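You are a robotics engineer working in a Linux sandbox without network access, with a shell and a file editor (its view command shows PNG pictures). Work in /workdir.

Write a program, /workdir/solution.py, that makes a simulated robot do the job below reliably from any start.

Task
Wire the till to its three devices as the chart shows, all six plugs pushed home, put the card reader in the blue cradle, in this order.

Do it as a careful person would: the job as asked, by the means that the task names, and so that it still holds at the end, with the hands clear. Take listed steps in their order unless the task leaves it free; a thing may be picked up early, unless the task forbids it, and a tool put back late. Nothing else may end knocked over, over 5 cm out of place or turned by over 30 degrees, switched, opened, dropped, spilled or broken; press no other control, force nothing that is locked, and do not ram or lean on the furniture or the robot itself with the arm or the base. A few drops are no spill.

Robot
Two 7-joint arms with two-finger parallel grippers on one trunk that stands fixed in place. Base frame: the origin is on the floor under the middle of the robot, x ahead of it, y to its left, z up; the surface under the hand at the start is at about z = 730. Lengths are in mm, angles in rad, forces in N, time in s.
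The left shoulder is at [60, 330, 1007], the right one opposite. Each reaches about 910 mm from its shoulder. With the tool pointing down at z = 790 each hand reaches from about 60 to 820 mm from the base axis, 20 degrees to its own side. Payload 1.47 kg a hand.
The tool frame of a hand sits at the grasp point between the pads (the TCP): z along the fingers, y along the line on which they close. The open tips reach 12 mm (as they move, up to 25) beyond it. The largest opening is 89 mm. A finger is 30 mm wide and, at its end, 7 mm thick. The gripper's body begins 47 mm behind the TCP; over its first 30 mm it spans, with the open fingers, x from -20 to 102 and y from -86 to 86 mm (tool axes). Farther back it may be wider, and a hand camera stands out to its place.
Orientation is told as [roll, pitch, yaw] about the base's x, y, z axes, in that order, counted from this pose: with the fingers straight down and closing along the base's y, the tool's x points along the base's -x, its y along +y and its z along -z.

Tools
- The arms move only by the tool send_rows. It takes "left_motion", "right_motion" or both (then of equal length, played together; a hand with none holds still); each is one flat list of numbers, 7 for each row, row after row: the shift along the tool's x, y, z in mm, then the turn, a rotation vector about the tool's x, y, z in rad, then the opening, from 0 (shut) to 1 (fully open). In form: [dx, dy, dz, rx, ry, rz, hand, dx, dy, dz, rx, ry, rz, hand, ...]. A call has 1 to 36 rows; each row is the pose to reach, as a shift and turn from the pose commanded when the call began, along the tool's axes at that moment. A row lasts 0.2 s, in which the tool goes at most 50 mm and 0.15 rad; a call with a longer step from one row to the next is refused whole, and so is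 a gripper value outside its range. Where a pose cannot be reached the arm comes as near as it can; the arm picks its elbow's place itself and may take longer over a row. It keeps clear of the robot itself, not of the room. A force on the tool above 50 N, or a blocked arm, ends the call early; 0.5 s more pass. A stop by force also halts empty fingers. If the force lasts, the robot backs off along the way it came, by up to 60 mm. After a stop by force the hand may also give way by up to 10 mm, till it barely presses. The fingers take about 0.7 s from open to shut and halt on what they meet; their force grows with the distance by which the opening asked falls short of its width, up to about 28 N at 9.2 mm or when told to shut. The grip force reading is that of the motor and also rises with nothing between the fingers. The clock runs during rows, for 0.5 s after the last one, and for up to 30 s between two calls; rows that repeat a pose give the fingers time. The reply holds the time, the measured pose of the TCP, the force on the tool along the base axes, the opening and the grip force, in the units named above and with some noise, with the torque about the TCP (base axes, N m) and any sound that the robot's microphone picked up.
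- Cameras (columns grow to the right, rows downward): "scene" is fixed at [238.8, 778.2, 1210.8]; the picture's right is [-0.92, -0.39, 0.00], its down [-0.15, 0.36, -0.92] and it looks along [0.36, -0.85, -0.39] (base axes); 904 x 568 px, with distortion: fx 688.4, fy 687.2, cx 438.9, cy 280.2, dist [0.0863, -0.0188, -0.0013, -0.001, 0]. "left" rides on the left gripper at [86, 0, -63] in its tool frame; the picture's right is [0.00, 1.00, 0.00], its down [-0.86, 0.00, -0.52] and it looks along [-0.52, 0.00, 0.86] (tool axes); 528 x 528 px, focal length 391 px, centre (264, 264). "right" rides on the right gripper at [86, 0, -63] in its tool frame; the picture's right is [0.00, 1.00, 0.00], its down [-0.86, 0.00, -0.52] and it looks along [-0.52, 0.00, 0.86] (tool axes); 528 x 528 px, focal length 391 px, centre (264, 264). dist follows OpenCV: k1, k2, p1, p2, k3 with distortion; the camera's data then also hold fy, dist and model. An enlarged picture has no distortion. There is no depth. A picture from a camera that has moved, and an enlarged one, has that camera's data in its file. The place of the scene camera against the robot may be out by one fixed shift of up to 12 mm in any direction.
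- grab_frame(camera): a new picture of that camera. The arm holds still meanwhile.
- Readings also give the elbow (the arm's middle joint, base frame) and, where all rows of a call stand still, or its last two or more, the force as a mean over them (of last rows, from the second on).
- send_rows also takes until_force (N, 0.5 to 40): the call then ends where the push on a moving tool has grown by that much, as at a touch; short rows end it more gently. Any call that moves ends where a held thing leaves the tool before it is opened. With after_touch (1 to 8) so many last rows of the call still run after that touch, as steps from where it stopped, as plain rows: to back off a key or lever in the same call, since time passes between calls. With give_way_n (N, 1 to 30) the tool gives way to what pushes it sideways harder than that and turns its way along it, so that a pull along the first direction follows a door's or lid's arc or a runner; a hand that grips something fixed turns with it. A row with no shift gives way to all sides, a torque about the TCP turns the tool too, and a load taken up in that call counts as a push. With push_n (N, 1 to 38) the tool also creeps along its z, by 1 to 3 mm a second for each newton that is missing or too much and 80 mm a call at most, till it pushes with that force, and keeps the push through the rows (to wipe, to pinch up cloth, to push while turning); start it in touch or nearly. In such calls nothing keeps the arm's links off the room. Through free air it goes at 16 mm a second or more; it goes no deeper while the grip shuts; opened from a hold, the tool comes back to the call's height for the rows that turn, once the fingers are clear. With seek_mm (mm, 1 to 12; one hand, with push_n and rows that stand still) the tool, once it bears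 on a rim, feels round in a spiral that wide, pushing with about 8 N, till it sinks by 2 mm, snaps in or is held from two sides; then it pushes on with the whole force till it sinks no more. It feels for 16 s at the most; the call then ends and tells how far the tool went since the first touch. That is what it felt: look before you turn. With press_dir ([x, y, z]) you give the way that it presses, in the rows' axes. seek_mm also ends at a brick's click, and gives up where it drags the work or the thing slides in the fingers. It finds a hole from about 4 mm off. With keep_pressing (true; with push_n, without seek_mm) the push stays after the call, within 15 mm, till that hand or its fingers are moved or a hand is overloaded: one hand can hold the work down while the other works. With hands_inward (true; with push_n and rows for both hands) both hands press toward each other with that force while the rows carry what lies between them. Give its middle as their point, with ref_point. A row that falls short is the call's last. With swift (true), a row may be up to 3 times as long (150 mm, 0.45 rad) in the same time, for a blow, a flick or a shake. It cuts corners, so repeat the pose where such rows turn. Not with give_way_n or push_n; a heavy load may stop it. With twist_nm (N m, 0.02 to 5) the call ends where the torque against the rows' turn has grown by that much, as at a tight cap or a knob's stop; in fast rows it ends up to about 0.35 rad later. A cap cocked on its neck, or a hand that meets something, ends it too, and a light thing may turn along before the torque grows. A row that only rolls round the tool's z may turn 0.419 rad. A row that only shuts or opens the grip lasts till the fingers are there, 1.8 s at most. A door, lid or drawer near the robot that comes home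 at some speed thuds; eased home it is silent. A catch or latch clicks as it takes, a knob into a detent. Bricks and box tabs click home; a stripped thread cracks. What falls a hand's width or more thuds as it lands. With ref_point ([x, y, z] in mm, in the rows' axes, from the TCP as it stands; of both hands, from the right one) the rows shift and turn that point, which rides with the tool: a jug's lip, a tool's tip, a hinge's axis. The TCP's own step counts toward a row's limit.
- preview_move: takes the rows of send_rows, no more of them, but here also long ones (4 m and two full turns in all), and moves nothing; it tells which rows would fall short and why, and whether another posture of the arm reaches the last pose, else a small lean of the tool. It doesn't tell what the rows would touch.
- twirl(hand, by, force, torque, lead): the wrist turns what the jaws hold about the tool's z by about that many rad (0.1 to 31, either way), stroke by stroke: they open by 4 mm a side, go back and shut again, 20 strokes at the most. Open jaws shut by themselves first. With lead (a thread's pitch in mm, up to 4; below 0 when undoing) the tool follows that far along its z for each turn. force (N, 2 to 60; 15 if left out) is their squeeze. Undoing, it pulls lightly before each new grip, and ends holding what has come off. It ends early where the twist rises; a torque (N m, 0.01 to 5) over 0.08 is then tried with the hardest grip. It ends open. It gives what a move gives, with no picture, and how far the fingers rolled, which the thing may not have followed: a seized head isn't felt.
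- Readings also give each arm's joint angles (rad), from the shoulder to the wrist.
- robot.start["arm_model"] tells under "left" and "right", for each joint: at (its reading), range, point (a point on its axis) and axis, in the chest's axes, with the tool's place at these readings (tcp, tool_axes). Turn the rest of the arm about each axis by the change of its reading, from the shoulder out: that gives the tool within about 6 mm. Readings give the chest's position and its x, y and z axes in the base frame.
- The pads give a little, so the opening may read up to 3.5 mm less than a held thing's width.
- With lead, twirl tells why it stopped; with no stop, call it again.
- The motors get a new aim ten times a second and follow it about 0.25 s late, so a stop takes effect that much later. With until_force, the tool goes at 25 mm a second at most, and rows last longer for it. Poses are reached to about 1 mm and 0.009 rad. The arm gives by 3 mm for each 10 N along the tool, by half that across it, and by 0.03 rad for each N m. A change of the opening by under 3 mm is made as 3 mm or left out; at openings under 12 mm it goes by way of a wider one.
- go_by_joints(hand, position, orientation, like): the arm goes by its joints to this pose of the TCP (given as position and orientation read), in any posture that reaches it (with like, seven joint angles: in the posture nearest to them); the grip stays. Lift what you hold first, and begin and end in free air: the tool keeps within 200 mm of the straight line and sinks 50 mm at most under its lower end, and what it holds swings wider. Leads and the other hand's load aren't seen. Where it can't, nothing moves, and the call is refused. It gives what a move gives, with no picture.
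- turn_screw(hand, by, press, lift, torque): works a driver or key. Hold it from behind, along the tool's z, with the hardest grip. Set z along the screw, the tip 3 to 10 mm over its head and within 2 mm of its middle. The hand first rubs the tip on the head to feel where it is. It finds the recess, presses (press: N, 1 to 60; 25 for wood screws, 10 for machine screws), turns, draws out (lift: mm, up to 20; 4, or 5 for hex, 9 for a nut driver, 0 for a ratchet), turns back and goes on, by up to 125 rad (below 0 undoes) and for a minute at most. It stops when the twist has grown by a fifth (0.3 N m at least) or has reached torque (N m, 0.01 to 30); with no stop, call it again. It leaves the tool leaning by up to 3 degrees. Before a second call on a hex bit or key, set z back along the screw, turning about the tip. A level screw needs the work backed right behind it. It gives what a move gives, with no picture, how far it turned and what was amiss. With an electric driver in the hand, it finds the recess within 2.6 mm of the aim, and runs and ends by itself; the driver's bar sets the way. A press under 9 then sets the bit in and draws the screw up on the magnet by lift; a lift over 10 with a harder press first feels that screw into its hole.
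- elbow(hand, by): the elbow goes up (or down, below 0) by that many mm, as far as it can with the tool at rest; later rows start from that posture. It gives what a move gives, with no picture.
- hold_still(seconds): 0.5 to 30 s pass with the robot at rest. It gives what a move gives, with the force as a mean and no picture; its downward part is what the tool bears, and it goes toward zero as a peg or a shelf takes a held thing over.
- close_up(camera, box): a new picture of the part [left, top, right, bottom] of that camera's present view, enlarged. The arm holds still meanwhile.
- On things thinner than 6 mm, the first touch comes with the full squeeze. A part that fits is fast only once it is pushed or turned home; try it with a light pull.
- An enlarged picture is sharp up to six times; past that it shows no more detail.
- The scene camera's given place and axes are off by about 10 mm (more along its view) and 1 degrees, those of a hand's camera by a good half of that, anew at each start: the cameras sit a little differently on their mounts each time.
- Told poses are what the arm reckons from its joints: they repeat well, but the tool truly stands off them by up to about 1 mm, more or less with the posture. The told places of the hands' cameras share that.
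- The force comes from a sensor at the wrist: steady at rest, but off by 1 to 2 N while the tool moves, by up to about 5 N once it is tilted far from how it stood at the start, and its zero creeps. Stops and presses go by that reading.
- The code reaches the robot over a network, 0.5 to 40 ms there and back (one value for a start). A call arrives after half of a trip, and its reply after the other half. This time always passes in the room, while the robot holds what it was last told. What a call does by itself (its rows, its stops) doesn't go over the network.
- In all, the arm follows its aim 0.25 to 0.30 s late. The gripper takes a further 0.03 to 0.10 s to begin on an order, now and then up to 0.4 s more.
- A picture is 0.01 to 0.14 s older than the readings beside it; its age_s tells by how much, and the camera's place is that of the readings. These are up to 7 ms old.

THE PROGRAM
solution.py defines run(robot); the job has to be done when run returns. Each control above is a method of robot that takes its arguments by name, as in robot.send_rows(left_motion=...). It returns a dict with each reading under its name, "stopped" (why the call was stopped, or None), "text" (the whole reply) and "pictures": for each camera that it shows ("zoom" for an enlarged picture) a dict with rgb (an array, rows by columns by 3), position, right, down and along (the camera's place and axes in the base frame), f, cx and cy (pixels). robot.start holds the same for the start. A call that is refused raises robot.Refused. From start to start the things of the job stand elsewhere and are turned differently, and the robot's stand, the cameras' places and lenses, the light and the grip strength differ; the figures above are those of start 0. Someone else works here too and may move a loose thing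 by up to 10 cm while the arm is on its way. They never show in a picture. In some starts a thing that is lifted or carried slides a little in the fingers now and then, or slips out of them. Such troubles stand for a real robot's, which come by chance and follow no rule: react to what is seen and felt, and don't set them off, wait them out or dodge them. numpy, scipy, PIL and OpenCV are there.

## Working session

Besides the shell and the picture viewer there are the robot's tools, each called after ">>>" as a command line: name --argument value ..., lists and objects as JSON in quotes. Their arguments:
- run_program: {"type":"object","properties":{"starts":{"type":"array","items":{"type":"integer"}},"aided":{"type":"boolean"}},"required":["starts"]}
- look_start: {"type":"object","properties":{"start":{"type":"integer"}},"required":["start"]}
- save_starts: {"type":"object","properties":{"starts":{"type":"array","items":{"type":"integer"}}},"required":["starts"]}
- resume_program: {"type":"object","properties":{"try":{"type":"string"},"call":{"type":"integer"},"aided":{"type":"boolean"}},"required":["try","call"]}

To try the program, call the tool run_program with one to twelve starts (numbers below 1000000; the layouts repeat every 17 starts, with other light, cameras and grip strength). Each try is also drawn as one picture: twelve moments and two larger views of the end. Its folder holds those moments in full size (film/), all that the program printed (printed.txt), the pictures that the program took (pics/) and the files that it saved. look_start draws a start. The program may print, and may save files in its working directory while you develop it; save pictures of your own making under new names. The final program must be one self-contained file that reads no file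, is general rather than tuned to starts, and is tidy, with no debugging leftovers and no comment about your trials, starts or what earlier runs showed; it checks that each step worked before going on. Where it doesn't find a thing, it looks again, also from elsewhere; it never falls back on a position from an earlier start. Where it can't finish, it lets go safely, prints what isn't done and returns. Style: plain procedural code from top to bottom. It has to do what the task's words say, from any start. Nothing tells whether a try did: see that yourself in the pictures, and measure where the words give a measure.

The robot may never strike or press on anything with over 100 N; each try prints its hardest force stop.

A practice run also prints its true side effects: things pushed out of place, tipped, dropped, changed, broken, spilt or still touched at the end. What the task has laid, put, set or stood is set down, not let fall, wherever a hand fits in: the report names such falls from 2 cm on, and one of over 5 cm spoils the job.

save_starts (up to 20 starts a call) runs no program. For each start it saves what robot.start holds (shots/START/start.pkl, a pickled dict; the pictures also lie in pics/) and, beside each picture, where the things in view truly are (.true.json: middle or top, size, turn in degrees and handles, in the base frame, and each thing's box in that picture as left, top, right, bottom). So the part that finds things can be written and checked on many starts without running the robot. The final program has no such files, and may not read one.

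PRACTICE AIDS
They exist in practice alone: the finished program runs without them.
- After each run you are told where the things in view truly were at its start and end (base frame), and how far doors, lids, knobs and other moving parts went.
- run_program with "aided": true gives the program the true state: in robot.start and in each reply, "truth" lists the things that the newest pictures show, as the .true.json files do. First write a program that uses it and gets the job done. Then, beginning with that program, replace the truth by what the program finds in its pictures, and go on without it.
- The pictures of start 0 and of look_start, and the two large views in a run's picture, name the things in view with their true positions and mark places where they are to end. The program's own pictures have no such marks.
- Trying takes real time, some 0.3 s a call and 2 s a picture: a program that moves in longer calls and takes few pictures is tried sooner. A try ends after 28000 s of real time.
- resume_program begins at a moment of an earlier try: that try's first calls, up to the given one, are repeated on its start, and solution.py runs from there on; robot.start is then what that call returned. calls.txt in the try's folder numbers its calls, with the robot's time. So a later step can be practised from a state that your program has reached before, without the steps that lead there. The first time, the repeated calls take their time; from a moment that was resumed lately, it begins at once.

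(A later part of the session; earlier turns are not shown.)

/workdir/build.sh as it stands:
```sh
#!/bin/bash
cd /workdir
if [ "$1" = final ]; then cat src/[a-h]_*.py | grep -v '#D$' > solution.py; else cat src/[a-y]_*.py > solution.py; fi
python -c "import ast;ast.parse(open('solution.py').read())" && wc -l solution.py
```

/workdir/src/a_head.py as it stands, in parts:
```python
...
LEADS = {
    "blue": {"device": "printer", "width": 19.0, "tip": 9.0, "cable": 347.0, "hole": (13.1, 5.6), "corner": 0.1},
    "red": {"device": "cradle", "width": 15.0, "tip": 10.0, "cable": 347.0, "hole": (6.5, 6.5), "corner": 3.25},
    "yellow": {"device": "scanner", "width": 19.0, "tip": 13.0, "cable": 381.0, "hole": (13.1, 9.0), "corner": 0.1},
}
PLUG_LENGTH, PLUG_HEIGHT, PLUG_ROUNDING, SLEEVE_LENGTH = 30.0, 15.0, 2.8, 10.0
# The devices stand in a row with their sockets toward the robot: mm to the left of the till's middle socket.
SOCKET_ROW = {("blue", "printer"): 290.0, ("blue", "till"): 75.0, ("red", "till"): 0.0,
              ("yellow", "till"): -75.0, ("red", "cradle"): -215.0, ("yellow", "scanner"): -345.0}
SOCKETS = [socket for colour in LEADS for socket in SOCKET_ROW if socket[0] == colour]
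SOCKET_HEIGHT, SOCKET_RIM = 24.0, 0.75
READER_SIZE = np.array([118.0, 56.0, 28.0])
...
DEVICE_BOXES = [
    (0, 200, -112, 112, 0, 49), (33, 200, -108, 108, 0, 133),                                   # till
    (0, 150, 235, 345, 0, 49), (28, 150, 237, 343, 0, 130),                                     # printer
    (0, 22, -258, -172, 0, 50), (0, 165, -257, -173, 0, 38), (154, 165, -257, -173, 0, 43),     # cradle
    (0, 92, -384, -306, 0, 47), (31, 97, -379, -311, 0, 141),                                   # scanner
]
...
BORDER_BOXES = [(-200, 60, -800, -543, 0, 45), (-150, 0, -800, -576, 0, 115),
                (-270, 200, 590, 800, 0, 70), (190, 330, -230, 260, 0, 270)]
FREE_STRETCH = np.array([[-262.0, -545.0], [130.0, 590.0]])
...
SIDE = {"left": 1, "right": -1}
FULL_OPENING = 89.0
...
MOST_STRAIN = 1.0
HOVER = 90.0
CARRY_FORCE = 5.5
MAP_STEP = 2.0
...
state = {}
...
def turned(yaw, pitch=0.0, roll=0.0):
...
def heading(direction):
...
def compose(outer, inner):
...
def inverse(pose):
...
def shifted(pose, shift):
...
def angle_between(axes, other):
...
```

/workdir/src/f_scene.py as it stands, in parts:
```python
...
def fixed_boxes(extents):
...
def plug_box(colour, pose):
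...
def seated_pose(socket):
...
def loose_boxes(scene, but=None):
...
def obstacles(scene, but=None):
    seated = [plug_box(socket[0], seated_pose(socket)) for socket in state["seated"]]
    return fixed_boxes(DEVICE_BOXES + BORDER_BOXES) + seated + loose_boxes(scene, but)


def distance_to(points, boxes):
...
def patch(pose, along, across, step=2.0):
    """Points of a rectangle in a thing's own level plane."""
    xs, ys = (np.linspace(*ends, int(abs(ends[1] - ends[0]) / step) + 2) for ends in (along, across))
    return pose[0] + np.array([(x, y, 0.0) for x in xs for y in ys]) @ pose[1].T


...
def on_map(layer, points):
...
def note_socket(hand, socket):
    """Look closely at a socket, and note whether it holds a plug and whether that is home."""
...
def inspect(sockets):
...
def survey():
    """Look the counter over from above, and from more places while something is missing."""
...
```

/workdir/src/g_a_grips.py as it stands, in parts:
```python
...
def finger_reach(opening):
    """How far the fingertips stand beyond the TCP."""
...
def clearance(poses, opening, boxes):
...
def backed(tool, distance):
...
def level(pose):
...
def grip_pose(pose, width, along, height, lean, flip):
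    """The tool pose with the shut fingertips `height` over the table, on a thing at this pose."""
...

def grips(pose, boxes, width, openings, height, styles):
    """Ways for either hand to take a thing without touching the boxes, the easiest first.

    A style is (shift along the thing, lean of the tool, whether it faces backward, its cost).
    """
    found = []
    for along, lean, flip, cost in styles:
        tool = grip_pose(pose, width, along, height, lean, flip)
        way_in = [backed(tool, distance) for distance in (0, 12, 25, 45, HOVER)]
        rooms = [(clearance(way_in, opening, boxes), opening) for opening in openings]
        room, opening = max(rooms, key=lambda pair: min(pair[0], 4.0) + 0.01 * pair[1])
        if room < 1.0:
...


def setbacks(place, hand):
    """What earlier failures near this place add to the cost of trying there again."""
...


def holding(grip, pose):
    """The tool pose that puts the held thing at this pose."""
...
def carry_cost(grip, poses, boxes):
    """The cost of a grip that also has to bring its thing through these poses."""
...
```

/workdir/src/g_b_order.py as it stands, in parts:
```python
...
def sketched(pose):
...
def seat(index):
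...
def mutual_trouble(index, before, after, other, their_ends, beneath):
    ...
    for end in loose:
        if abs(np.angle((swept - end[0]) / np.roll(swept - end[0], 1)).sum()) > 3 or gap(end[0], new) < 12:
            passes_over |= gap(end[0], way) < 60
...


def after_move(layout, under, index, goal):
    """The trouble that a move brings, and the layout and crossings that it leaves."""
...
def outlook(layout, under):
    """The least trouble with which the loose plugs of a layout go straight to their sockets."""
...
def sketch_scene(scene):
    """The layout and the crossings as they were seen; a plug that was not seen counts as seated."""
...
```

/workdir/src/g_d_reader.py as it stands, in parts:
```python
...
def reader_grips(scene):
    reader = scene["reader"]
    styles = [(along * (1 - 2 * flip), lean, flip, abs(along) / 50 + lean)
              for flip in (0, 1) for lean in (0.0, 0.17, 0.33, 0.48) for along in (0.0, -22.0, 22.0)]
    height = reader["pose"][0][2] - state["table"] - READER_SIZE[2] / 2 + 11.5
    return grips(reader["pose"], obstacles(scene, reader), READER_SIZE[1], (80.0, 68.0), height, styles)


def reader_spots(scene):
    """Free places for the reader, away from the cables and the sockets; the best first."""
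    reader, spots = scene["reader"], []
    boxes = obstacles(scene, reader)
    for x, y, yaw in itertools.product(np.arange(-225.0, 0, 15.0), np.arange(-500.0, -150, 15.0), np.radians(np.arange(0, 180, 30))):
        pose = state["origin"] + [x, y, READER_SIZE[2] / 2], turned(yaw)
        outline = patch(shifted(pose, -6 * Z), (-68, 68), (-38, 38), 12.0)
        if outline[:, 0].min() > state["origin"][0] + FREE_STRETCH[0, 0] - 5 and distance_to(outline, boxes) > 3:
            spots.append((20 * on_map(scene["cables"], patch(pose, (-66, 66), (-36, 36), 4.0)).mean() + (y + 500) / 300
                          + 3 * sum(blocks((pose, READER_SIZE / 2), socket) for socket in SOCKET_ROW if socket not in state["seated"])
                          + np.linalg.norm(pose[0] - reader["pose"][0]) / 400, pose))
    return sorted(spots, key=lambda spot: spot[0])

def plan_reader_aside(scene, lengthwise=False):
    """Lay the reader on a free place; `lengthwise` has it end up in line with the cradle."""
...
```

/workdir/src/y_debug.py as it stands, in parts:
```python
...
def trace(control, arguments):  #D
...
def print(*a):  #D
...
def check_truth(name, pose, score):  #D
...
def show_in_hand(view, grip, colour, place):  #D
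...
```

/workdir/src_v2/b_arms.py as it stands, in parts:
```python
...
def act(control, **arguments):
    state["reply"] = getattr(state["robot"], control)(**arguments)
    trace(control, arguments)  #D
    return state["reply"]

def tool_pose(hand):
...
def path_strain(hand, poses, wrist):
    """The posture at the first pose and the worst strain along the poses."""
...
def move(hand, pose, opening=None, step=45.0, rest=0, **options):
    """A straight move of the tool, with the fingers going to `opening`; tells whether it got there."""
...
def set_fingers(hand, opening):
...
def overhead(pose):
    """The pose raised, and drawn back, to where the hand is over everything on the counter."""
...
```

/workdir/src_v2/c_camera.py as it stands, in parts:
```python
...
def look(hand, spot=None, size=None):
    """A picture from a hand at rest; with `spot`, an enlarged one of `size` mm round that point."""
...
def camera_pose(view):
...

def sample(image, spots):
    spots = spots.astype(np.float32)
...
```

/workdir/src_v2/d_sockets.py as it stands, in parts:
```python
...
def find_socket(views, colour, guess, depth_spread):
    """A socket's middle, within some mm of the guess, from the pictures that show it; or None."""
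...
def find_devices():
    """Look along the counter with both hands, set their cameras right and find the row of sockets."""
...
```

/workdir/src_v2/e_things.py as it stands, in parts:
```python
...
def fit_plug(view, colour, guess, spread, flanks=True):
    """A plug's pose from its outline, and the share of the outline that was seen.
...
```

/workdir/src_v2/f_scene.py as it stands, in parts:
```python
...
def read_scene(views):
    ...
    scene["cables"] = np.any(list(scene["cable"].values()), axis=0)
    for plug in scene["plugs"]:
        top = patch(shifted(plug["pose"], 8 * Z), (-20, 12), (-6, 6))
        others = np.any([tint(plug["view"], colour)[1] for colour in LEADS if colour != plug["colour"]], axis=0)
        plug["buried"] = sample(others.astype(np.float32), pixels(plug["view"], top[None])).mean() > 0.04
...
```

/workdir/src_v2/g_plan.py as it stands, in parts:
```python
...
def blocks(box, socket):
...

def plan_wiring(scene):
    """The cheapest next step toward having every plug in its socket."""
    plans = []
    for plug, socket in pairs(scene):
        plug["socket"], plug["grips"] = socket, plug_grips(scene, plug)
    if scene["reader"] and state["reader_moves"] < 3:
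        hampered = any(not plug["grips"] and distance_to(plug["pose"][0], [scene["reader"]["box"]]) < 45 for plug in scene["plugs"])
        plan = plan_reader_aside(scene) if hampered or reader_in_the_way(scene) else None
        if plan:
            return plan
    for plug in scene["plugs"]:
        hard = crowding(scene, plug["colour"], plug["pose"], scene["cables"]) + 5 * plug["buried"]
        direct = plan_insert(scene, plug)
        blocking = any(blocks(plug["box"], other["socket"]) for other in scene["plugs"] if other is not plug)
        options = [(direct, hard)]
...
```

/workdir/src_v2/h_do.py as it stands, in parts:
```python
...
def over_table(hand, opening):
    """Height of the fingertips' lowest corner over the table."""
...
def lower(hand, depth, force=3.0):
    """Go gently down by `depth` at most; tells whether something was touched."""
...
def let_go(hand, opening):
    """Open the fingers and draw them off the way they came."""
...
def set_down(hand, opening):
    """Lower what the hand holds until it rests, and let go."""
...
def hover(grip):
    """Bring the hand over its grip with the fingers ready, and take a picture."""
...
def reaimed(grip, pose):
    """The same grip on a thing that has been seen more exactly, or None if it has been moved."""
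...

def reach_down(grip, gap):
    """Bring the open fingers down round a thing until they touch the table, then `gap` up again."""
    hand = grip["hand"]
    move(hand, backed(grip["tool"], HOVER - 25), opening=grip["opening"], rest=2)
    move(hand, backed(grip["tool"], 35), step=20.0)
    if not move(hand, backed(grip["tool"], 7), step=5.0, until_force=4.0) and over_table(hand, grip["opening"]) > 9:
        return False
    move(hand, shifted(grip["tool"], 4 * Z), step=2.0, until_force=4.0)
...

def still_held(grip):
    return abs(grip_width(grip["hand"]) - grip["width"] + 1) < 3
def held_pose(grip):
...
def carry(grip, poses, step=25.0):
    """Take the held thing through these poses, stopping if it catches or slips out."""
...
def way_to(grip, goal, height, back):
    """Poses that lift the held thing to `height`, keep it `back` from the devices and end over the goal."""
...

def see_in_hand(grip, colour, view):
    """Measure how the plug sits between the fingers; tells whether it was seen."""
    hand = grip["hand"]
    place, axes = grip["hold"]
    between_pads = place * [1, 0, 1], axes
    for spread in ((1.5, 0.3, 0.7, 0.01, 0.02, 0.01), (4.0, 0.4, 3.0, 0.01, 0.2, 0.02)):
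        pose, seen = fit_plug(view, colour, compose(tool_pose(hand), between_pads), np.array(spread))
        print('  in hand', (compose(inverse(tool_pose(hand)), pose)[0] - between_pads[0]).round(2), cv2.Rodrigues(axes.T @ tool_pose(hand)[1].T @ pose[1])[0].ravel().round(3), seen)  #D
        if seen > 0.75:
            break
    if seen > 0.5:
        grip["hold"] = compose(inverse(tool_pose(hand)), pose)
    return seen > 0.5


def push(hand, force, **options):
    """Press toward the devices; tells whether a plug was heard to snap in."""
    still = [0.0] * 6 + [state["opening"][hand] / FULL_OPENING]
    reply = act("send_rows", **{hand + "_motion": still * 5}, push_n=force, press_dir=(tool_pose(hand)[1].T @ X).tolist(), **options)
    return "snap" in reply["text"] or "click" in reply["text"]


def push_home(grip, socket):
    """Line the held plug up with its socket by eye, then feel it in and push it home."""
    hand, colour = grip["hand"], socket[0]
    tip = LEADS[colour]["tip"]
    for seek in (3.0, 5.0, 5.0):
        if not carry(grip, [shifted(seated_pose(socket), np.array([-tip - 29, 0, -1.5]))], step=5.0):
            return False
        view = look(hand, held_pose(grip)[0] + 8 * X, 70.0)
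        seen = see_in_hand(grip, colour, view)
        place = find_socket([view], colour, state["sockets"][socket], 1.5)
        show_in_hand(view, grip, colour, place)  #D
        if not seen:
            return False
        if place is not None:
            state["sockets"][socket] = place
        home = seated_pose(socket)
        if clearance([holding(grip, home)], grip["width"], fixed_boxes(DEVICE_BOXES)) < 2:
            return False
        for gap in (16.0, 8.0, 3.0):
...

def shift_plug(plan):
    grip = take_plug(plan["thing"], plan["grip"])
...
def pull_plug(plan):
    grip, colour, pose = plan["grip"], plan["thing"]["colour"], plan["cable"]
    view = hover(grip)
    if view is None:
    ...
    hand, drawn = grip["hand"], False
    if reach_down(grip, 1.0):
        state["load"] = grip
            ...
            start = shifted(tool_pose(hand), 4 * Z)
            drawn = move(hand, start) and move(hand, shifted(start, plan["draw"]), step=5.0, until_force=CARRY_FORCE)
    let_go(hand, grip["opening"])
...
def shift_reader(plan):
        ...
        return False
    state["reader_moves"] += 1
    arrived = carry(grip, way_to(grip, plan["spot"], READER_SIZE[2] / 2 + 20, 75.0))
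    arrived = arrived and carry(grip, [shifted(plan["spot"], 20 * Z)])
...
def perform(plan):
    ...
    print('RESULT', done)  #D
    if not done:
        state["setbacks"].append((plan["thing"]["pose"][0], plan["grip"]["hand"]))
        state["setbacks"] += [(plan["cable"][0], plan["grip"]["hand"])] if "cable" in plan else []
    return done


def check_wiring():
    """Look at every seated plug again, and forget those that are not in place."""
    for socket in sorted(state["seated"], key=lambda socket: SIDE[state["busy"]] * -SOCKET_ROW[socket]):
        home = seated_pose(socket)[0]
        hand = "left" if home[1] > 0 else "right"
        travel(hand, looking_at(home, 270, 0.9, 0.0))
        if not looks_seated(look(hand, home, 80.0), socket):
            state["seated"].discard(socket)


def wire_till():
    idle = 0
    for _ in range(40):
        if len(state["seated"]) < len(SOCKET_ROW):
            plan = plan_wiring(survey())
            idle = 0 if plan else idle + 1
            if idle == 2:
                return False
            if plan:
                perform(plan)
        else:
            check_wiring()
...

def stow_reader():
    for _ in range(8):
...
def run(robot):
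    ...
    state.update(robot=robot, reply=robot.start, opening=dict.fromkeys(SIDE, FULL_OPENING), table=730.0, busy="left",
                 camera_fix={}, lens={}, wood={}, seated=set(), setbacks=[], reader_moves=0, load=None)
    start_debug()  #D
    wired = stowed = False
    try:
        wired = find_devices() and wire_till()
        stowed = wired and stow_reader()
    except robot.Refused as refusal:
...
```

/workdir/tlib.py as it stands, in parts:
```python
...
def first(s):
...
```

View /workdir/m.jpg

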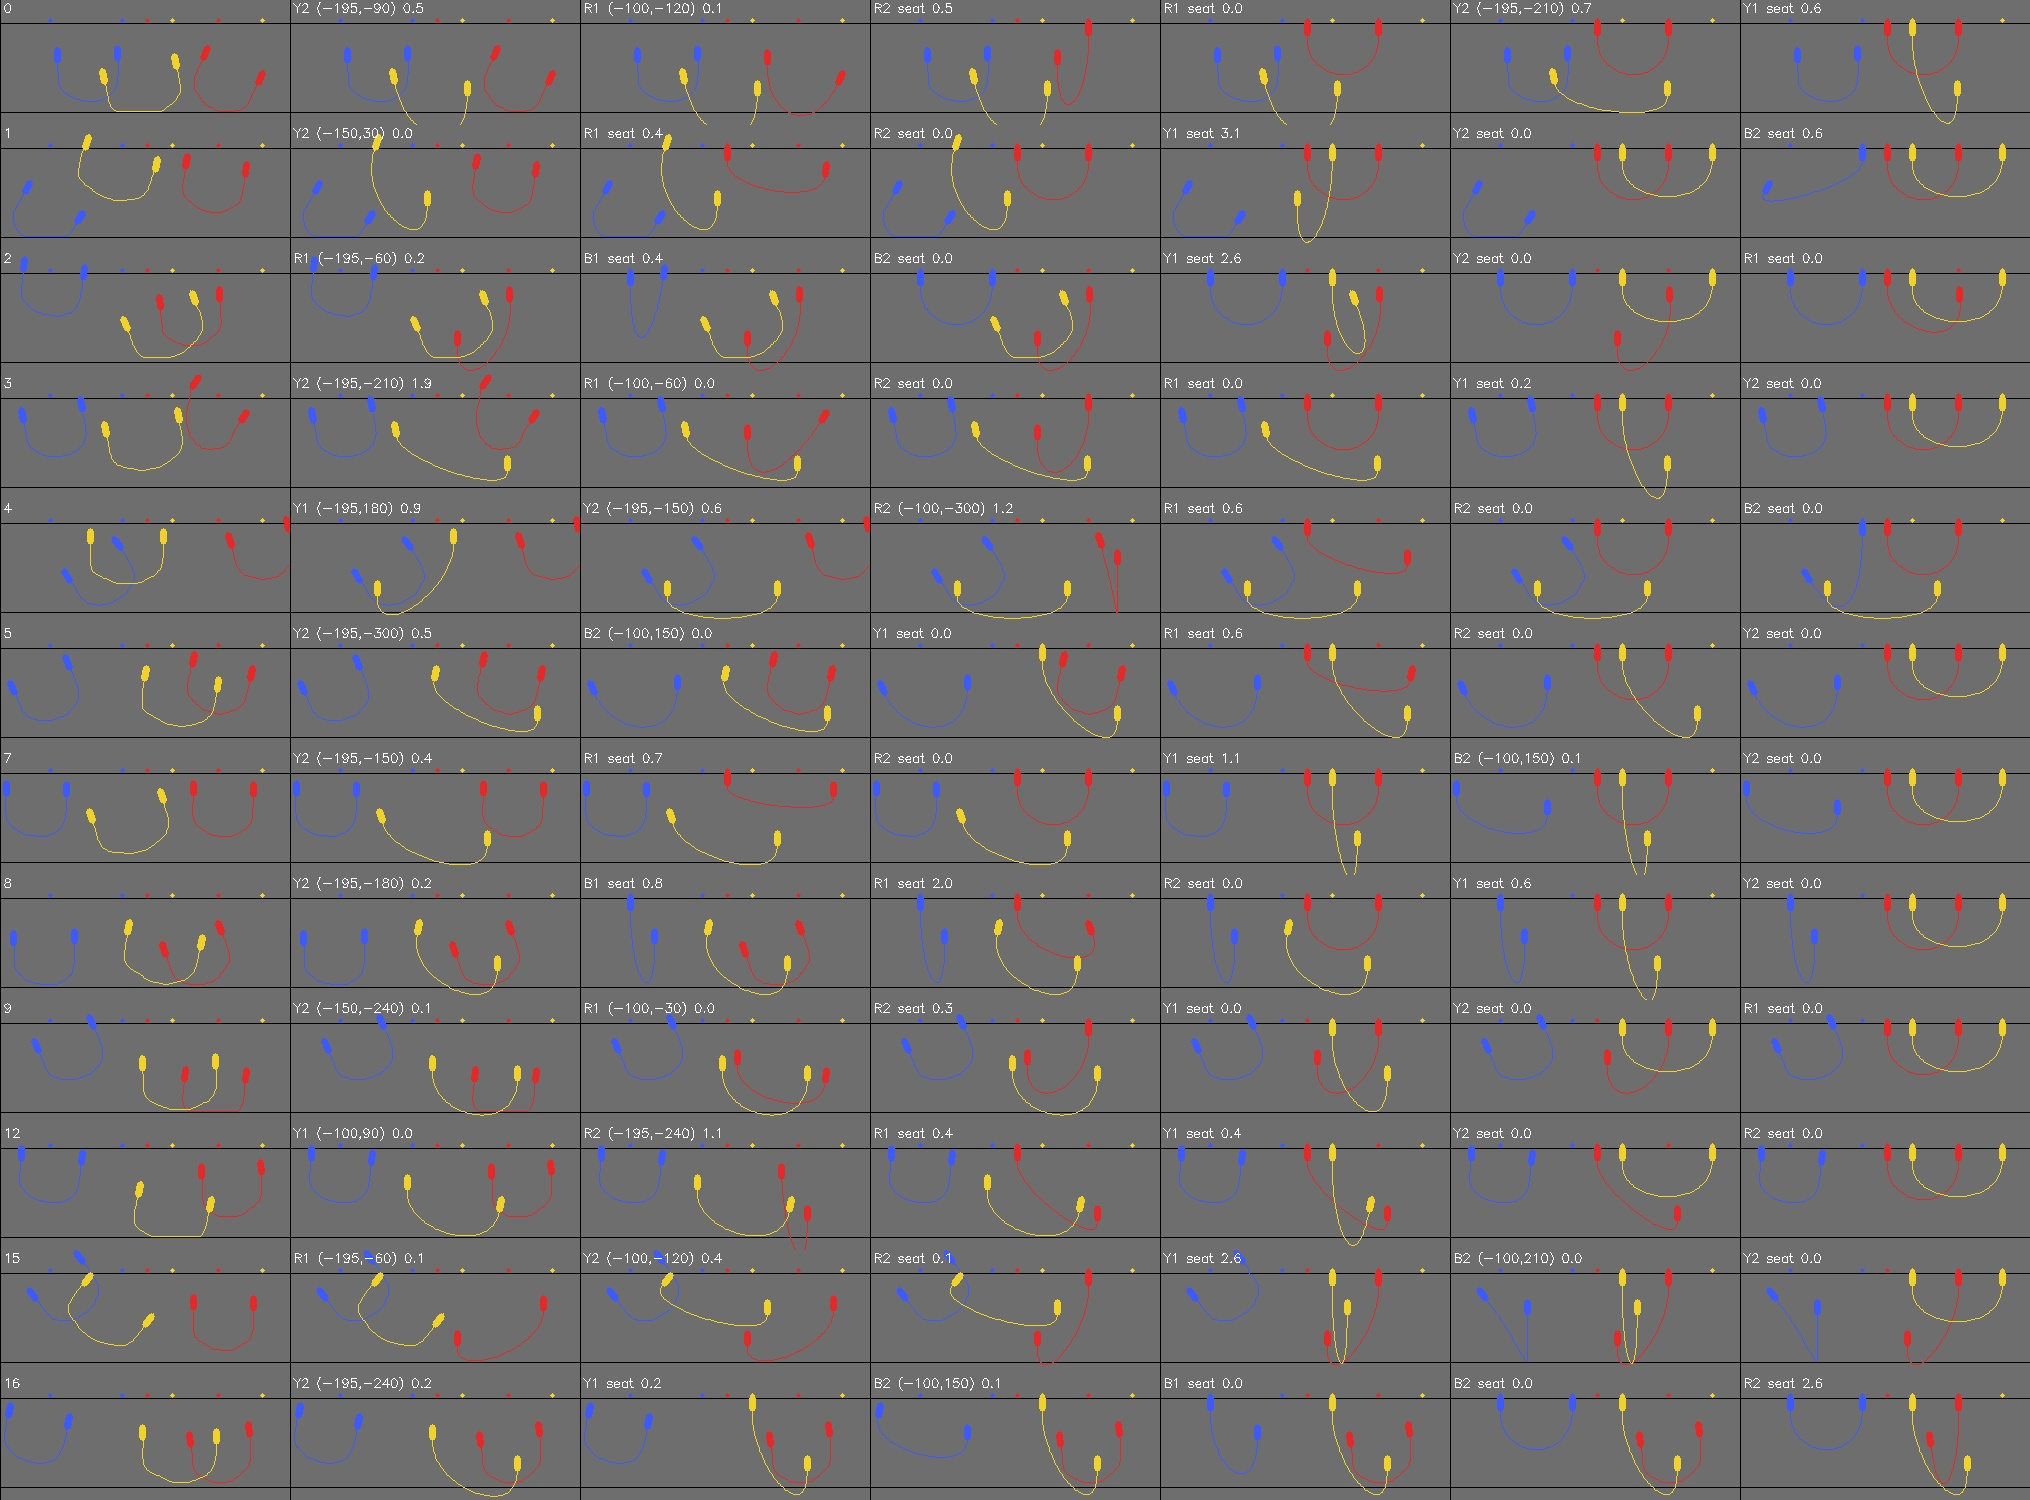

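```bash
cd /workdir && python - <<'E'
def sub(f,a,b,n=1):
    s=open(f).read(); assert s.count(a)>=1,(f,a); open(f,'w').write(s.replace(a,b) if n==0 else s.replace(a,b,n))
sub('src/g_b_order.py','''np.angle((swept - end[0]) / np.roll(swept - end[0], 1)).sum()''','''np.angle((swept - end[0]) * np.roll(swept - end[0], 1).conj()).sum()''')
s=open('src/g_a_grips.py').read()
i=s.index('def grips('); j=s.index('def setbacks')
s=s[:i]+'''def on_cable(scene, tool, width, opening):
    """Whether a cable lies where the fingers come down and shut."""
    tips = level((tool[0] + finger_reach(opening) * tool[1][:, 2], tool[1]))
    sides = [patch(tips, (-17, 17), (side * (width / 2 + 4), side * (opening / 2 + 9))) for side in (-1, 1)]
    return on_map(scene["cables"], np.concatenate(sides)).sum() > 2


def grips(scene, thing, pose, width, openings, styles):
    """Ways for either hand to take hold at a pose without touching anything else, the easiest first.

    A style is (shift along the thing, the tips' height, lean of the tool, whether it faces backward, its cost).
    """
    found, boxes = [], obstacles(scene, thing)
    for along, height, lean, flip, cost in styles:
        tool = grip_pose(pose, width, along, height, lean, flip)
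        way_in = [backed(tool, distance) for distance in (0, 12, 25, 45, HOVER)]
        rooms = [(clearance(way_in, opening, boxes), opening) for opening in openings
                 if height > CABLE_HEIGHT or not on_cable(scene, tool, width, opening)]
        room, opening = max(rooms, key=lambda pair: min(pair[0], 4.0) + 0.01 * pair[1], default=(0.0, None))
        if room < 1.0:
            continue
        for hand, wrist in itertools.product(SIDE, (-2.5, 2.5)):
            joints, strain = path_strain(hand, [overhead(way_in[-1]), way_in[-1], tool], wrist)
            if strain < MOST_STRAIN:
                found.append({"hand": hand, "wrist": joints[6], "tool": tool, "hold": compose(inverse(tool), level(pose)),
                              "width": width, "opening": opening, "style": (along, height, lean, flip), "strain": strain,
                              "cost": cost + 0.3 * max(6.0 - room, 0) + setbacks(pose[0], hand) + 0.05 * (hand != state["busy"])})
    return sorted(found, key=lambda grip: grip["cost"] + grip["strain"])


'''+s[j:]
s=s.rstrip('\n')+'''


def cheapest(grips, poses, boxes):
    """The plan with the best of these grips for bringing a thing through the poses, or None."""
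    plans = [{"grip": grip, "cost": carry_cost(grip, poses, boxes)} for grip in grips]
    return min((plan for plan in plans if np.isfinite(plan["cost"])), key=lambda plan: plan["cost"], default=None)


'''
open('src/g_a_grips.py','w').write(s)
sub('src/a_head.py','PLUG_LENGTH, PLUG_HEIGHT, PLUG_ROUNDING, SLEEVE_LENGTH = 30.0, 15.0, 2.8, 10.0','PLUG_LENGTH, PLUG_HEIGHT, PLUG_ROUNDING, SLEEVE_LENGTH, CABLE_HEIGHT = 30.0, 15.0, 2.8, 10.0, 4.0')
sub('src/g_d_reader.py','''    styles = [(along * (1 - 2 * flip), lean, flip, abs(along) / 50 + lean)
              for flip in (0, 1) for lean in (0.0, 0.17, 0.33, 0.48) for along in (0.0, -22.0, 22.0)]
    height = reader["pose"][0][2] - state["table"] - READER_SIZE[2] / 2 + 11.5
    return grips(reader["pose"], obstacles(scene, reader), READER_SIZE[1], (80.0, 68.0), height, styles)
''','''    height = reader["pose"][0][2] - state["table"] - READER_SIZE[2] / 2 + 11.5
    styles = [(along * (1 - 2 * flip), height, lean, flip, abs(along) / 50 + lean)
              for flip in (0, 1) for lean in (0.0, 0.17, 0.33, 0.48) for along in (0.0, -22.0, 22.0)]
    return grips(scene, reader, reader["pose"], READER_SIZE[1], (80.0, 68.0), styles)


def in_the_way(scene, pose):
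    """How much the reader at this pose lies on cables, or where the last plug and its cable have to go."""
    socket = state["sockets"][SOCKETS[-1]]
    needed = patch((socket - 14 * Z, np.eye(3)), (-150, 0), (-35, 300), 10.0)
    return (on_map(scene["cables"], patch(pose, (-66, 66), (-35, 35))).sum() / 20
            + 3 * (len(state["seated"]) < len(SOCKETS) and distance_to(needed, [(pose, READER_SIZE / 2)]) < 3))
''')
sub('src/g_d_reader.py','''            spots.append((20 * on_map(scene["cables"], patch(pose, (-66, 66), (-36, 36), 4.0)).mean() + (y + 500) / 300
                          + 3 * sum(blocks((pose, READER_SIZE / 2), socket) for socket in SOCKET_ROW if socket not in state["seated"])
                          + np.linalg.norm(pose[0] - reader["pose"][0]) / 400, pose))
''','''            spots.append((in_the_way(scene, pose) + (y + 500) / 150 + np.linalg.norm(pose[0] - reader["pose"][0]) / 400, pose))
''')
open('src/g_d_reader.py','a').write('''def plan_wiring(scene):
    """The next step toward having every plug in its socket."""
    for plug in scene["plugs"]:
        plug["grips"] = plug_grips(scene, plug)
    reader = scene["reader"]
    if reader and state["reader_moves"] < 3:
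        hampered = any(not plug["grips"] and distance_to(plug["pose"][0], [reader["box"]]) < 45 for plug in scene["plugs"])
        plan = plan_reader_aside(scene) if hampered or in_the_way(scene, reader["pose"]) > 0.3 else None
        if plan:
            return plan
    return plan_plugs(scene)


''')
# patch(): vectorised
sub('src/f_scene.py','''    return pose[0] + np.array([(x, y, 0.0) for x in xs for y in ys]) @ pose[1].T''','''    return pose[0] + np.stack(np.meshgrid(xs, ys, 0.0), axis=-1).reshape(-1, 3) @ pose[1].T''')
sub('src/b_arms.py','''    trace(control, arguments)  #D
''','''    state["heard"] += "".join(line for line in state["reply"]["text"].splitlines() if line.startswith("heard"))
    trace(control, arguments)  #D
''')

s=open('src/h_do.py').read()
i=s.index('def reach_down'); j=s.index('def still_held')
s=s[:i]+'''def reach_down(grip):
    """Bring the open fingers down round a thing; a low grip takes its height from a touch of the table."""
    hand, height = grip["hand"], grip["style"][1]
    move(hand, backed(grip["tool"], HOVER - 25), opening=grip["opening"], rest=2)
    move(hand, backed(grip["tool"], 35), step=20.0)
    if not move(hand, backed(grip["tool"], 7), step=5.0, until_force=4.0):
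        return False
    if height > CABLE_HEIGHT:
        return move(hand, grip["tool"], step=2.0, until_force=4.0) or tool_pose(hand)[0][2] < grip["tool"][0][2] + 2.5
    move(hand, shifted(grip["tool"], 4 * Z), step=2.0, until_force=4.0)
    touched = lower(hand, over_table(hand, grip["opening"]) + 3.5)
    error = over_table(hand, grip["opening"])
    print('  touch', touched, round(error + state['table'], 1))  #D
    if touched and abs(state["table"] + error - state["origin"][2] - 0.5) < 3:
        state["table"] += error
    move(hand, shifted(tool_pose(hand), (height + 0.8) * Z))
    return error < 6


def take_plug(plug, grip):
    """Pick a plug up by its sides; gives the grip as it turned out, or None."""
    colour, view = plug["colour"], hover(grip)
    if view is None:
        return None
    pose, seen = fit_plug(view, colour, plug["pose"], np.array([4, 4, 1.5, 0.03, 0.05, 0.15]))
    check_truth(colour + ' plug', pose, seen)  #D
    grip = reaimed(grip, pose) if seen > 0.4 else None
    if grip is None:
        return None
    hand = grip["hand"]
    if reach_down(grip):
        state["load"] = grip
        width = set_fingers(hand, 0.0)
        print('  width', width)  #D
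        if width > grip["width"] + 1.2 and over_table(hand, width) < CABLE_HEIGHT:
            set_fingers(hand, grip["opening"])
            move(hand, shifted(tool_pose(hand), 4.5 * Z))
            width = set_fingers(hand, 0.0)
        if -3.0 < width - grip["width"] < 1.2:
            if grip["style"][1] < CABLE_HEIGHT:
                pose = shifted(pose, along_sight(view, pose[0], state["table"] + PLUG_HEIGHT / 2))
            grip["hold"] = compose(inverse(tool_pose(hand)), level(pose))
            return grip
    let_go(hand, grip["opening"])
    return None


'''+s[j:]
i=s.index('def see_in_hand'); j=s.index('def shift_plug')
s=s[:i]+'''def see_in_hand(grip, colour, view):
    """Measure how the plug sits between the fingers; tells whether it was seen."""
    hand = grip["hand"]
    place, axes = grip["hold"]
    expected = compose(tool_pose(hand), (place * [1, 0, 1], axes))
    fits = [fit_plug(view, colour, expected, np.array(spread), flanks=False)
            for spread in ((1.5, 0.2, 0.5, 0.01, 0.015, 0.01), (5.0, 0.3, 4.0, 0.01, 0.2, 0.01))]
    for pose, seen in fits: print('  in hand', (pose[0] - expected[0]).round(2), cv2.Rodrigues(expected[1].T @ pose[1])[0].ravel().round(3), seen)  #D
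    pose, seen = fits[1] if fits[1][1] > fits[0][1] + 0.12 else fits[0]
    if seen > 0.3:
        grip["hold"] = compose(inverse(tool_pose(hand)), pose)
    return seen > 0.3


def creep(hand, shift):
    """A small step on from the pose last commanded; gives the force on the tool afterwards."""
    row = [*(tool_pose(hand)[1].T @ shift).tolist(), 0.0, 0.0, 0.0, state["opening"][hand] / FULL_OPENING]
    return np.array(act("send_rows", **{hand + "_motion": row})[hand + "_ft_force"])


def press(grip, socket):
    """Step the plug ahead, giving way sideways, until it has snapped home or will go no farther."""
    hand, tip = grip["hand"], LEADS[socket[0]]["tip"]
    free, load, heard = creep(hand, 0 * X), np.zeros(3), len(state["heard"])
    for _ in range(35):
        load = creep(hand, np.r_[1.0, np.clip(0.08 * load[1:], -0.5, 0.5)]) - free
        short = (seated_pose(socket)[0] - held_pose(grip)[0])[0]
        snapped = "snap" in state["heard"][heard:]
        print('  press', (held_pose(grip)[0] - seated_pose(socket)[0]).round(1), load.round(1), 'SNAP' * snapped, cv2.Rodrigues(held_pose(grip)[1])[0].ravel().round(3))  #D
        if -load[0] > (14 if snapped else 9 if short > tip - 3 else PUSH_FORCE) or short < -6 or not still_held(grip):
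            break
    creep(hand, 0.16 * load[0] * X)
    if snapped:
        state["snapped"].add(socket)
    return snapped


def push_home(grip, socket):
    """Line the held plug up with its socket by eye, then feel for the hole and push it home."""
    hand, colour = grip["hand"], socket[0]
    tip = LEADS[colour]["tip"]
    for _ in range(2):
        if not carry(grip, [shifted(seated_pose(socket), np.array([-tip - 29, 0, -1.5]))], step=5.0):
            return False
        view = look(hand, held_pose(grip)[0] + 8 * X, 70.0)
        seen = see_in_hand(grip, colour, view)
        place = find_socket([view], colour, state["sockets"][socket], 1.5)
        show_in_hand(view, grip, colour, place)  #D
        if not seen:
            return False
        if place is not None:
            print('  socket slid', (0.7 * along_sight(view, place, state["table"] + SOCKET_HEIGHT)).round(2))  #D
            state["sockets"][socket] = place + 0.7 * along_sight(view, place, state["table"] + SOCKET_HEIGHT)
        home = seated_pose(socket)
        if clearance([holding(grip, home)], grip["width"], fixed_boxes(DEVICE_BOXES)) < 2:
            return False
        move(hand, holding(grip, shifted(home, -(tip + 12) * X)), step=4.0, until_force=CARRY_FORCE)
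        for across, up in ((0, 0), (0, 1.8), (0, -1.8), (1.7, 0), (-1.7, 0), (0, 3.6), (0, -3.6)):
            for gap in (7.0, 5.0, 3.0):
                move(hand, holding(grip, shifted(home, np.array([-tip - gap, across, up]))), step=2.0)
            print('  try', socket, across, up)  #D
            if press(grip, socket):
                return True
            entered = (home[0] - held_pose(grip)[0])[0] < tip - 4
            move(hand, shifted(tool_pose(hand), (home[0] - held_pose(grip)[0] - (tip + 8) * X) * X), step=2.0, until_force=25.0)
            if not still_held(grip):
                return False
            if entered:
                break
    return False


def leave_in_socket(grip, socket):
    let_go(grip["hand"], grip["width"] + 16)
    return note_socket(grip["hand"], socket)


def insert_plug(plan):
    socket = plan["thing"]["socket"]
    grip = take_plug(plan["thing"], plan["grip"])
    if grip is None:
        return False
    if socket in state["ajar"]:
        if press(grip, socket):
            return leave_in_socket(grip, socket)
        move(grip["hand"], holding(grip, shifted(seated_pose(socket), -40 * X)), step=2.0, until_force=25.0)
        state["seated"].discard(socket)
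        del state["ajar"][socket]
    if carry(grip, way_to(grip, shifted(seated_pose(socket), -60 * X), 48.0, 75.0)) and push_home(grip, socket):
        return leave_in_socket(grip, socket)
    if still_held(grip) and held_pose(grip)[0][0] > state["origin"][0] - 100:
        carry(grip, [shifted(held_pose(grip), (state["origin"][0] - 110 - held_pose(grip)[0][0]) * X)])
    set_down(grip["hand"], grip["opening"])
    return False


'''+s[j:]
s=s.replace('''    grip, colour, pose = plan["grip"], plan["thing"]["colour"], plan["cable"]
''','''    grip, colour = plan["grip"], plan["thing"]["colour"]
    pose = compose(grip["tool"], grip["hold"])
''').replace('if reach_down(grip, 1.0):','if reach_down(grip):').replace('''shifted(start, plan["draw"])''','''shifted(start, plan["spot"][0] - plan["thing"]["pose"][0])''')
s=s.replace('''    move(hand, backed(grip["tool"], HOVER - 25), opening=grip["opening"], rest=2)
    move(hand, backed(grip["tool"], 35), step=20.0)
    if move(hand, grip["tool"], step=5.0, until_force=4.0):
''','''    if reach_down(grip):
''')
i=s.index('    if not done:'); j=s.index('def stow_reader')
s=s[:i]+'''    if not done:
        state["setbacks"].append((compose(plan["grip"]["tool"], plan["grip"]["hold"])[0], plan["grip"]["hand"]))
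    if "spot" in plan:
        state["shifts"].append(plan["thing"].get("socket"))
    if "pop" in state["heard"]:
        inspect(state["seated"])
    state["heard"] = ""
    return done


def wired():
    return len(state["seated"]) == len(SOCKETS) and not state["ajar"]


def wire_till():
    idle = 0
    for _ in range(40):
        plan = plan_wiring(survey())
        idle = 0 if plan else idle + 1
        if plan:
            perform(plan)
        if wired() or idle == 2:
            break
    return wired()


'''+s[j:]
s=s.replace('seated=set(), setbacks=[], reader_moves=0, load=None)','seated=set(), snapped=set(), ajar={}, heard="",\n                 setbacks=[], shifts=[], load=None)').replace('''    state["reader_moves"] += 1
''','').replace('wired = stowed = False','stowed = False').replace('''        wired = find_devices() and wire_till()
        stowed = wired and stow_reader()''','''        stowed = find_devices() and wire_till() and stow_reader()''')
open('src/h_do.py','w').write(s)
sub('src/g_d_reader.py','state["reader_moves"] < 3','state["shifts"].count(None) < 3')
sub('src/a_head.py','CARRY_FORCE = 5.5','CARRY_FORCE, PUSH_FORCE = 5.5, 31.0')
sub('src/c_camera.py','def sample(','''def along_sight(view, point, height):
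    """The shift along the camera's line of sight that takes a point to this height."""
    sight = point - camera_pose(view)[0]
    return sight * (height - point[2]) / sight[2]


def sample(''')
E
cat > src/g_c_plugs.py <<'E'
# ---------------------------------------------------------------- plans for the plugs

def plug_grips(scene, plug):
    """Low grips where the table beside the plug is bare, high ones to pass over cables."""
    width = LEADS[plug["colour"]]["width"]
    low = 1.2 + (SOCKET_HEIGHT - PLUG_HEIGHT / 2) * (plug["socket"] in state["ajar"])
    styles = [(-7.0, low, 0.17, 0, 0.0), (-7.0, low, 0.33, 0, 0.6), (-7.0, low, 0.17, 1, 1.0), (-15.0, low, 0.17, 0, 1.5),
              (8.0, low, 0.1, 0, 0.6), (0.0, low + 4.5, 0.0, 0, 1.0), (0.0, low + 4.0, 0.12, 0, 1.3)]
    return grips(scene, plug, plug["pose"], width, (width + 18, width + 9), styles)


def cable_grips(scene, plug):
    """Ways to take the cable a little behind a plug."""
    course = scene["courses"].get(plug["colour"], [])[::-1 if SOCKETS.index(plug["socket"]) % 2 else 1]
    found = []
    for run in range(25, min(len(course) - 12, 190), 10):
        pose = course[run], turned(heading(course[run - 12] - course[run + 12]))
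        found += grips(scene, plug, pose, 4.0, (24.0,), [(0.0, 0.3, lean, 0, run / 100 + 2 * lean) for lean in (0.0, 0.12)])
        if len(found) > 8:
            break
    return found


def is_free(scene, plug, pose):
    """Whether a plug can be left at this pose."""
    place = pose[0] - state["origin"]
    inside = FREE_STRETCH[0, 0] + 45 < place[0] < -65 and FREE_STRETCH[0, 1] + 70 < place[1] < FREE_STRETCH[1, 1] - 70
    return inside and distance_to(patch(pose, (-35, 30), (-30, 30), 10.0), obstacles(scene, plug)) > 5


def plan_insert(scene, plug, home):
    firm = [grip for grip in plug["grips"] if grip["style"][0] < 0]
    plan = cheapest(firm, [shifted(home, np.array([-70, 0, 25])), home], fixed_boxes(DEVICE_BOXES + BORDER_BOXES))
    return plan and dict(plan, do=insert_plug, thing=plug)


def plan_shift(scene, plug, spot):
    """Lay a plug down elsewhere: out of the way, turned round or within the other hand's reach."""
    plan = cheapest(plug["grips"][:6], [spot], obstacles(scene, plug))
    return plan and dict(plan, do=shift_plug, thing=plug, spot=spot)


def plan_pull(scene, plug, spot):
    """Draw a plug that the fingers cannot get at into the open, by its cable."""
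    plans, draw = [], spot[0] - plug["pose"][0]
    for grip in plug["cable grips"]:
        pose = compose(grip["tool"], grip["hold"])
        if pose[0][0] + draw[0] > state["origin"][0] + FREE_STRETCH[0, 0] + 10:
            plans.append(cheapest([grip], [shifted(pose, draw / 2), shifted(pose, draw)], obstacles(scene, plug)))
    plan = min(filter(None, plans), key=lambda plan: plan["cost"], default=None)
    return plan and dict(plan, do=pull_plug, thing=plug, spot=spot)


def plug_moves(scene, plug):
    """What can be done with a plug next: (effort, the planner for it, where the plug ends up)."""
    pose, home = plug["pose"], seated_pose(plug["socket"])
    direct = plan_insert(scene, plug, home)
    effort = (1.0 if direct else -0.6) + 0.6 * state["shifts"].count(plug["socket"])
    moves = []
    for x, y in itertools.product((-100.0, -145.0, -190.0), np.arange(-450.0, 500.0, 30.0)) if plug["grips"] else []:
        spot = state["origin"] + [x, y, PLUG_HEIGHT / 2], np.eye(3)
        distance = np.linalg.norm(spot[0] - pose[0])
        if 35 - 60 * angle_between(pose[1], spot[1]) < distance < 330:
            moves.append((effort + distance / 1000, plan_shift, spot))
    if not plug["grips"] or setbacks(pose[0], None) > 1:
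        plug["cable grips"] = cable_grips(scene, plug)
        hemmed_in = pose[0][0] > state["origin"][0] - 25
        ways = [np.pi] if hemmed_in else heading(-pose[1][:, 0]) + np.array([0.0, -0.5, 0.5, -1.0, 1.0])
        moves += [(effort - 0.5 + length / 300, plan_pull, shifted(pose, length * turned(way)[:, 0])) for length in range(50, 190, 15) for way in ways]
    moves = [move for move in moves if is_free(scene, plug, move[2])]
    if direct and distance_to(patch(shifted(home, -14 * Z), (-73, 15), (-30, 30), 8.0), loose_boxes(scene, plug)) > 3:
        moves.append((0.15 * (plug["colour"] == "blue"), plan_insert, home))
    return moves


def plan_plugs(scene):
    """The move that costs least, counting the trouble that it leaves for the moves after it."""
    layout, under = sketch_scene(scene)
    options, best = [], None
    for plug in scene["plugs"]:
        index = SOCKETS.index(plug["socket"])
        for effort, planner, pose in plug_moves(scene, plug):
            trouble, moved, crossings = after_move(layout, under, index, seat(index) if planner is plan_insert else sketched(pose))
            options.append((effort + 1.15 * trouble + outlook(moved, crossings), planner, plug, pose))
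    for cost, planner, plug, pose in sorted(options, key=lambda option: option[0]):
        if best and cost > best["cost"]:
            break
        plan = planner(scene, plug, pose)
        if plan and (best is None or cost + 0.4 * plan["cost"] < best["cost"]):
            best = dict(plan, cost=cost + 0.4 * plan["cost"])
            print('  plan', planner.__name__, plug['socket'], (pose[0] - state['origin']).round(), plan['grip']['hand'], np.round(plan['grip']['style'], 2), round(cost, 2), round(plan['cost'], 2), 'now', round(outlook(layout, under), 2), set(under))  #D
    return best


E
python - <<'E'
def sub(f,a,b,n=1):
    s=open(f).read(); assert s.count(a)>=1,(f,a); open(f,'w').write(s.replace(a,b) if n==0 else s.replace(a,b,n))
sub('/workdir/src/g_d_reader.py','''    for plug in scene["plugs"]:
        plug["grips"] = plug_grips(scene, plug)
''','''    for socket, pose in state["ajar"].items():
        plug = {"colour": socket[0], "socket": socket, "pose": pose}
        plan = plan_insert(scene, dict(plug, grips=plug_grips(scene, plug)), seated_pose(socket))
        if plan:
            return plan
    for plug in scene["plugs"]:
        plug["grips"] = plug_grips(scene, plug)
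''')
sub('/workdir/src/f_scene.py','''    seated = [plug_box(socket[0], seated_pose(socket)) for socket in state["seated"]]
''','''    seated = [plug_box(socket[0], seated_pose(socket)) for socket in state["seated"] if socket != (but or {}).get("socket")]
''')
E
cat > t4.py <<'E'
from tlib import *
S=pickle.load(open('scenes.pkl','rb'))
class R: start=pickle.load(open('/workdir/shots/0/start.pkl','rb'))
for s in map(int,sys.argv[1].split(',')):
    sc,st=S[s]; state.clear(); state.update(st); state['robot']=R; t=time.time(); print('==',s)
    p=plan_wiring(sc)
    print('->',p['do'].__name__,p['thing'].get('socket'),p['grip']['hand'],np.round(p['grip']['style'],2),(p['spot'][0]-state['origin']).round() if 'spot' in p else '',round(heading(p['spot'][1][:,0]),2) if 'spot' in p else '',[len(q['grips']) for q in sc['plugs']],round(time.time()-t,1))
E
python t4.py 0,1,2,3,4,5,6,7,8,9,10,11,12,13,14,15,16 | cut -c1-200
```

```text
== 0
  plan plan_shift ('yellow', 'scanner') [-190. -210.    8.] left [-7.    1.2   0.17  0.  ] 6.61 0.01 now 11.67 {(0, 2)}
-> shift_plug ('yellow', 'scanner') left [-7.    1.2   0.17  0.  ] [-190. -210.    8.] 0.0 [12, 16, 13, 14, 15, 15] 2.5
== 1
  plan plan_shift ('yellow', 'scanner') [-145.   30.    8.] left [-7.    1.2   0.17  0.  ] 5.2 0.04 now 15.49 set()
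-> shift_plug ('yellow', 'scanner') left [-7.    1.2   0.17  0.  ] [-145.   30.    8.] 0.0 [12, 20, 10, 11, 0, 12] 2.7
== 2
-> shift_reader None right [ 0.  11.4  0.   0. ] [ -75. -470.   14.] -1.57 [0, 6, 12, 19, 15, 17] 3.0
== 3
  plan plan_shift ('yellow', 'scanner') [-190. -180.    8.] left [0.   5.2  0.12 0.  ] 2.45 1.31 now 11.32 set()
-> shift_plug ('yellow', 'scanner') left [0.   5.2  0.12 0.  ] [-190. -180.    8.] 0.0 [14, 6, 0, 6, 12, 5] 2.6
== 4
-> shift_reader None right [ 0.   11.34  0.    0.  ] [ -90. -470.   14.] -1.57 [13, 18, 12, 5, 17, 12] 3.1
== 5
-> shift_reader None right [ 0.  11.5  0.   0. ] [-120. -470.   14.] -1.57 [14, 6, 12, 13, 18, 15] 3.1
== 6
  plan plan_shift ('yellow', 'scanner') [-190. -330.    8.] left [0.  5.7 0.  0. ] 3.54 1.0 now 8.62 set()
-> shift_plug ('yellow', 'scanner') left [0.  5.7 0.  0. ] [-190. -330.    8.] 0.0 [6, 7, 12, 12, 20, 4] 2.5
== 7
-> shift_reader None right [ 0.   11.42  0.    0.  ] [-150. -470.   14.] -1.57 [14, 12, 10, 12, 13, 18] 2.9
== 8
-> shift_reader None right [ 0.   11.51  0.    0.  ] [-105. -470.   14.] 2.62 [14, 14, 21, 20, 18, 15] 2.9
== 9
  plan plan_shift ('yellow', 'scanner') [-145. -240.    8.] left [-7.    1.2   0.17  0.  ] 3.14 0.01 now 4.14 {(2, 1)}
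-> shift_plug ('yellow', 'scanner') left [-7.    1.2   0.17  0.  ] [-145. -240.    8.] 0.0 [10, 6, 15, 18, 18, 15] 2.4
== 10
-> shift_reader None right [-0.   11.39  0.    1.  ] [ -60. -470.   14.] -2.62 [13, 16, 18, 0, 15, 18] 2.4
== 11
-> shift_reader None right [-0.   11.32  0.    1.  ] [-135. -485.   14.] 0.0 [0, 0, 14, 12, 17, 13] 2.2
== 12
  plan plan_shift ('yellow', 'till') [-100.   90.    8.] right [-7.    1.2   0.17  0.  ] 4.98 0.06 now 7.91 {(1, 2)}
-> shift_plug ('yellow', 'till') right [-7.    1.2   0.17  0.  ] [-100.   90.    8.] 0.0 [8, 14, 15, 10, 21, 4] 2.7
== 13
-> shift_reader None right [-0.   11.37  0.    1.  ] [ -90. -470.   14.] 2.62 [6, 13, 18, 17, 7, 0] 2.7
== 14
  plan plan_shift ('red', 'till') [-190.    0.    8.] left [8.  1.2 0.1 0. ] 3.39 0.61 now 6.09 {(2, 1)}
-> shift_plug ('red', 'till') left [8.  1.2 0.1 0. ] [-190.    0.    8.] 0.0 [11, 10, 6, 20, 9, 0] 2.5
== 15
-> shift_reader None right [-0.   11.48  0.    1.  ] [-135. -485.   14.] 0.0 [8, 2, 12, 13, 5, 21] 2.6
== 16
-> shift_reader None right [-22.    11.46   0.     1.  ] [ -75. -485.   14.] 0.0 [14, 12, 19, 11, 16, 14] 2.7
```

```bash
cd /workdir && ./build.sh && python -m pyflakes solution.py 2>&1 | head; grep -n 'state\["seated"\]\|state\["ajar"\]' src/h_do.py
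```

```text
1673 solution.py
python3.13: No module named pyflakes
207:    if socket in state["ajar"]:
211:        state["seated"].discard(socket)
212:        del state["ajar"][socket]
336:        inspect(state["seated"])
342:    return len(state["seated"]) == len(SOCKETS) and not state["ajar"]
382:        if (colour, device) not in state["seated"]:
```

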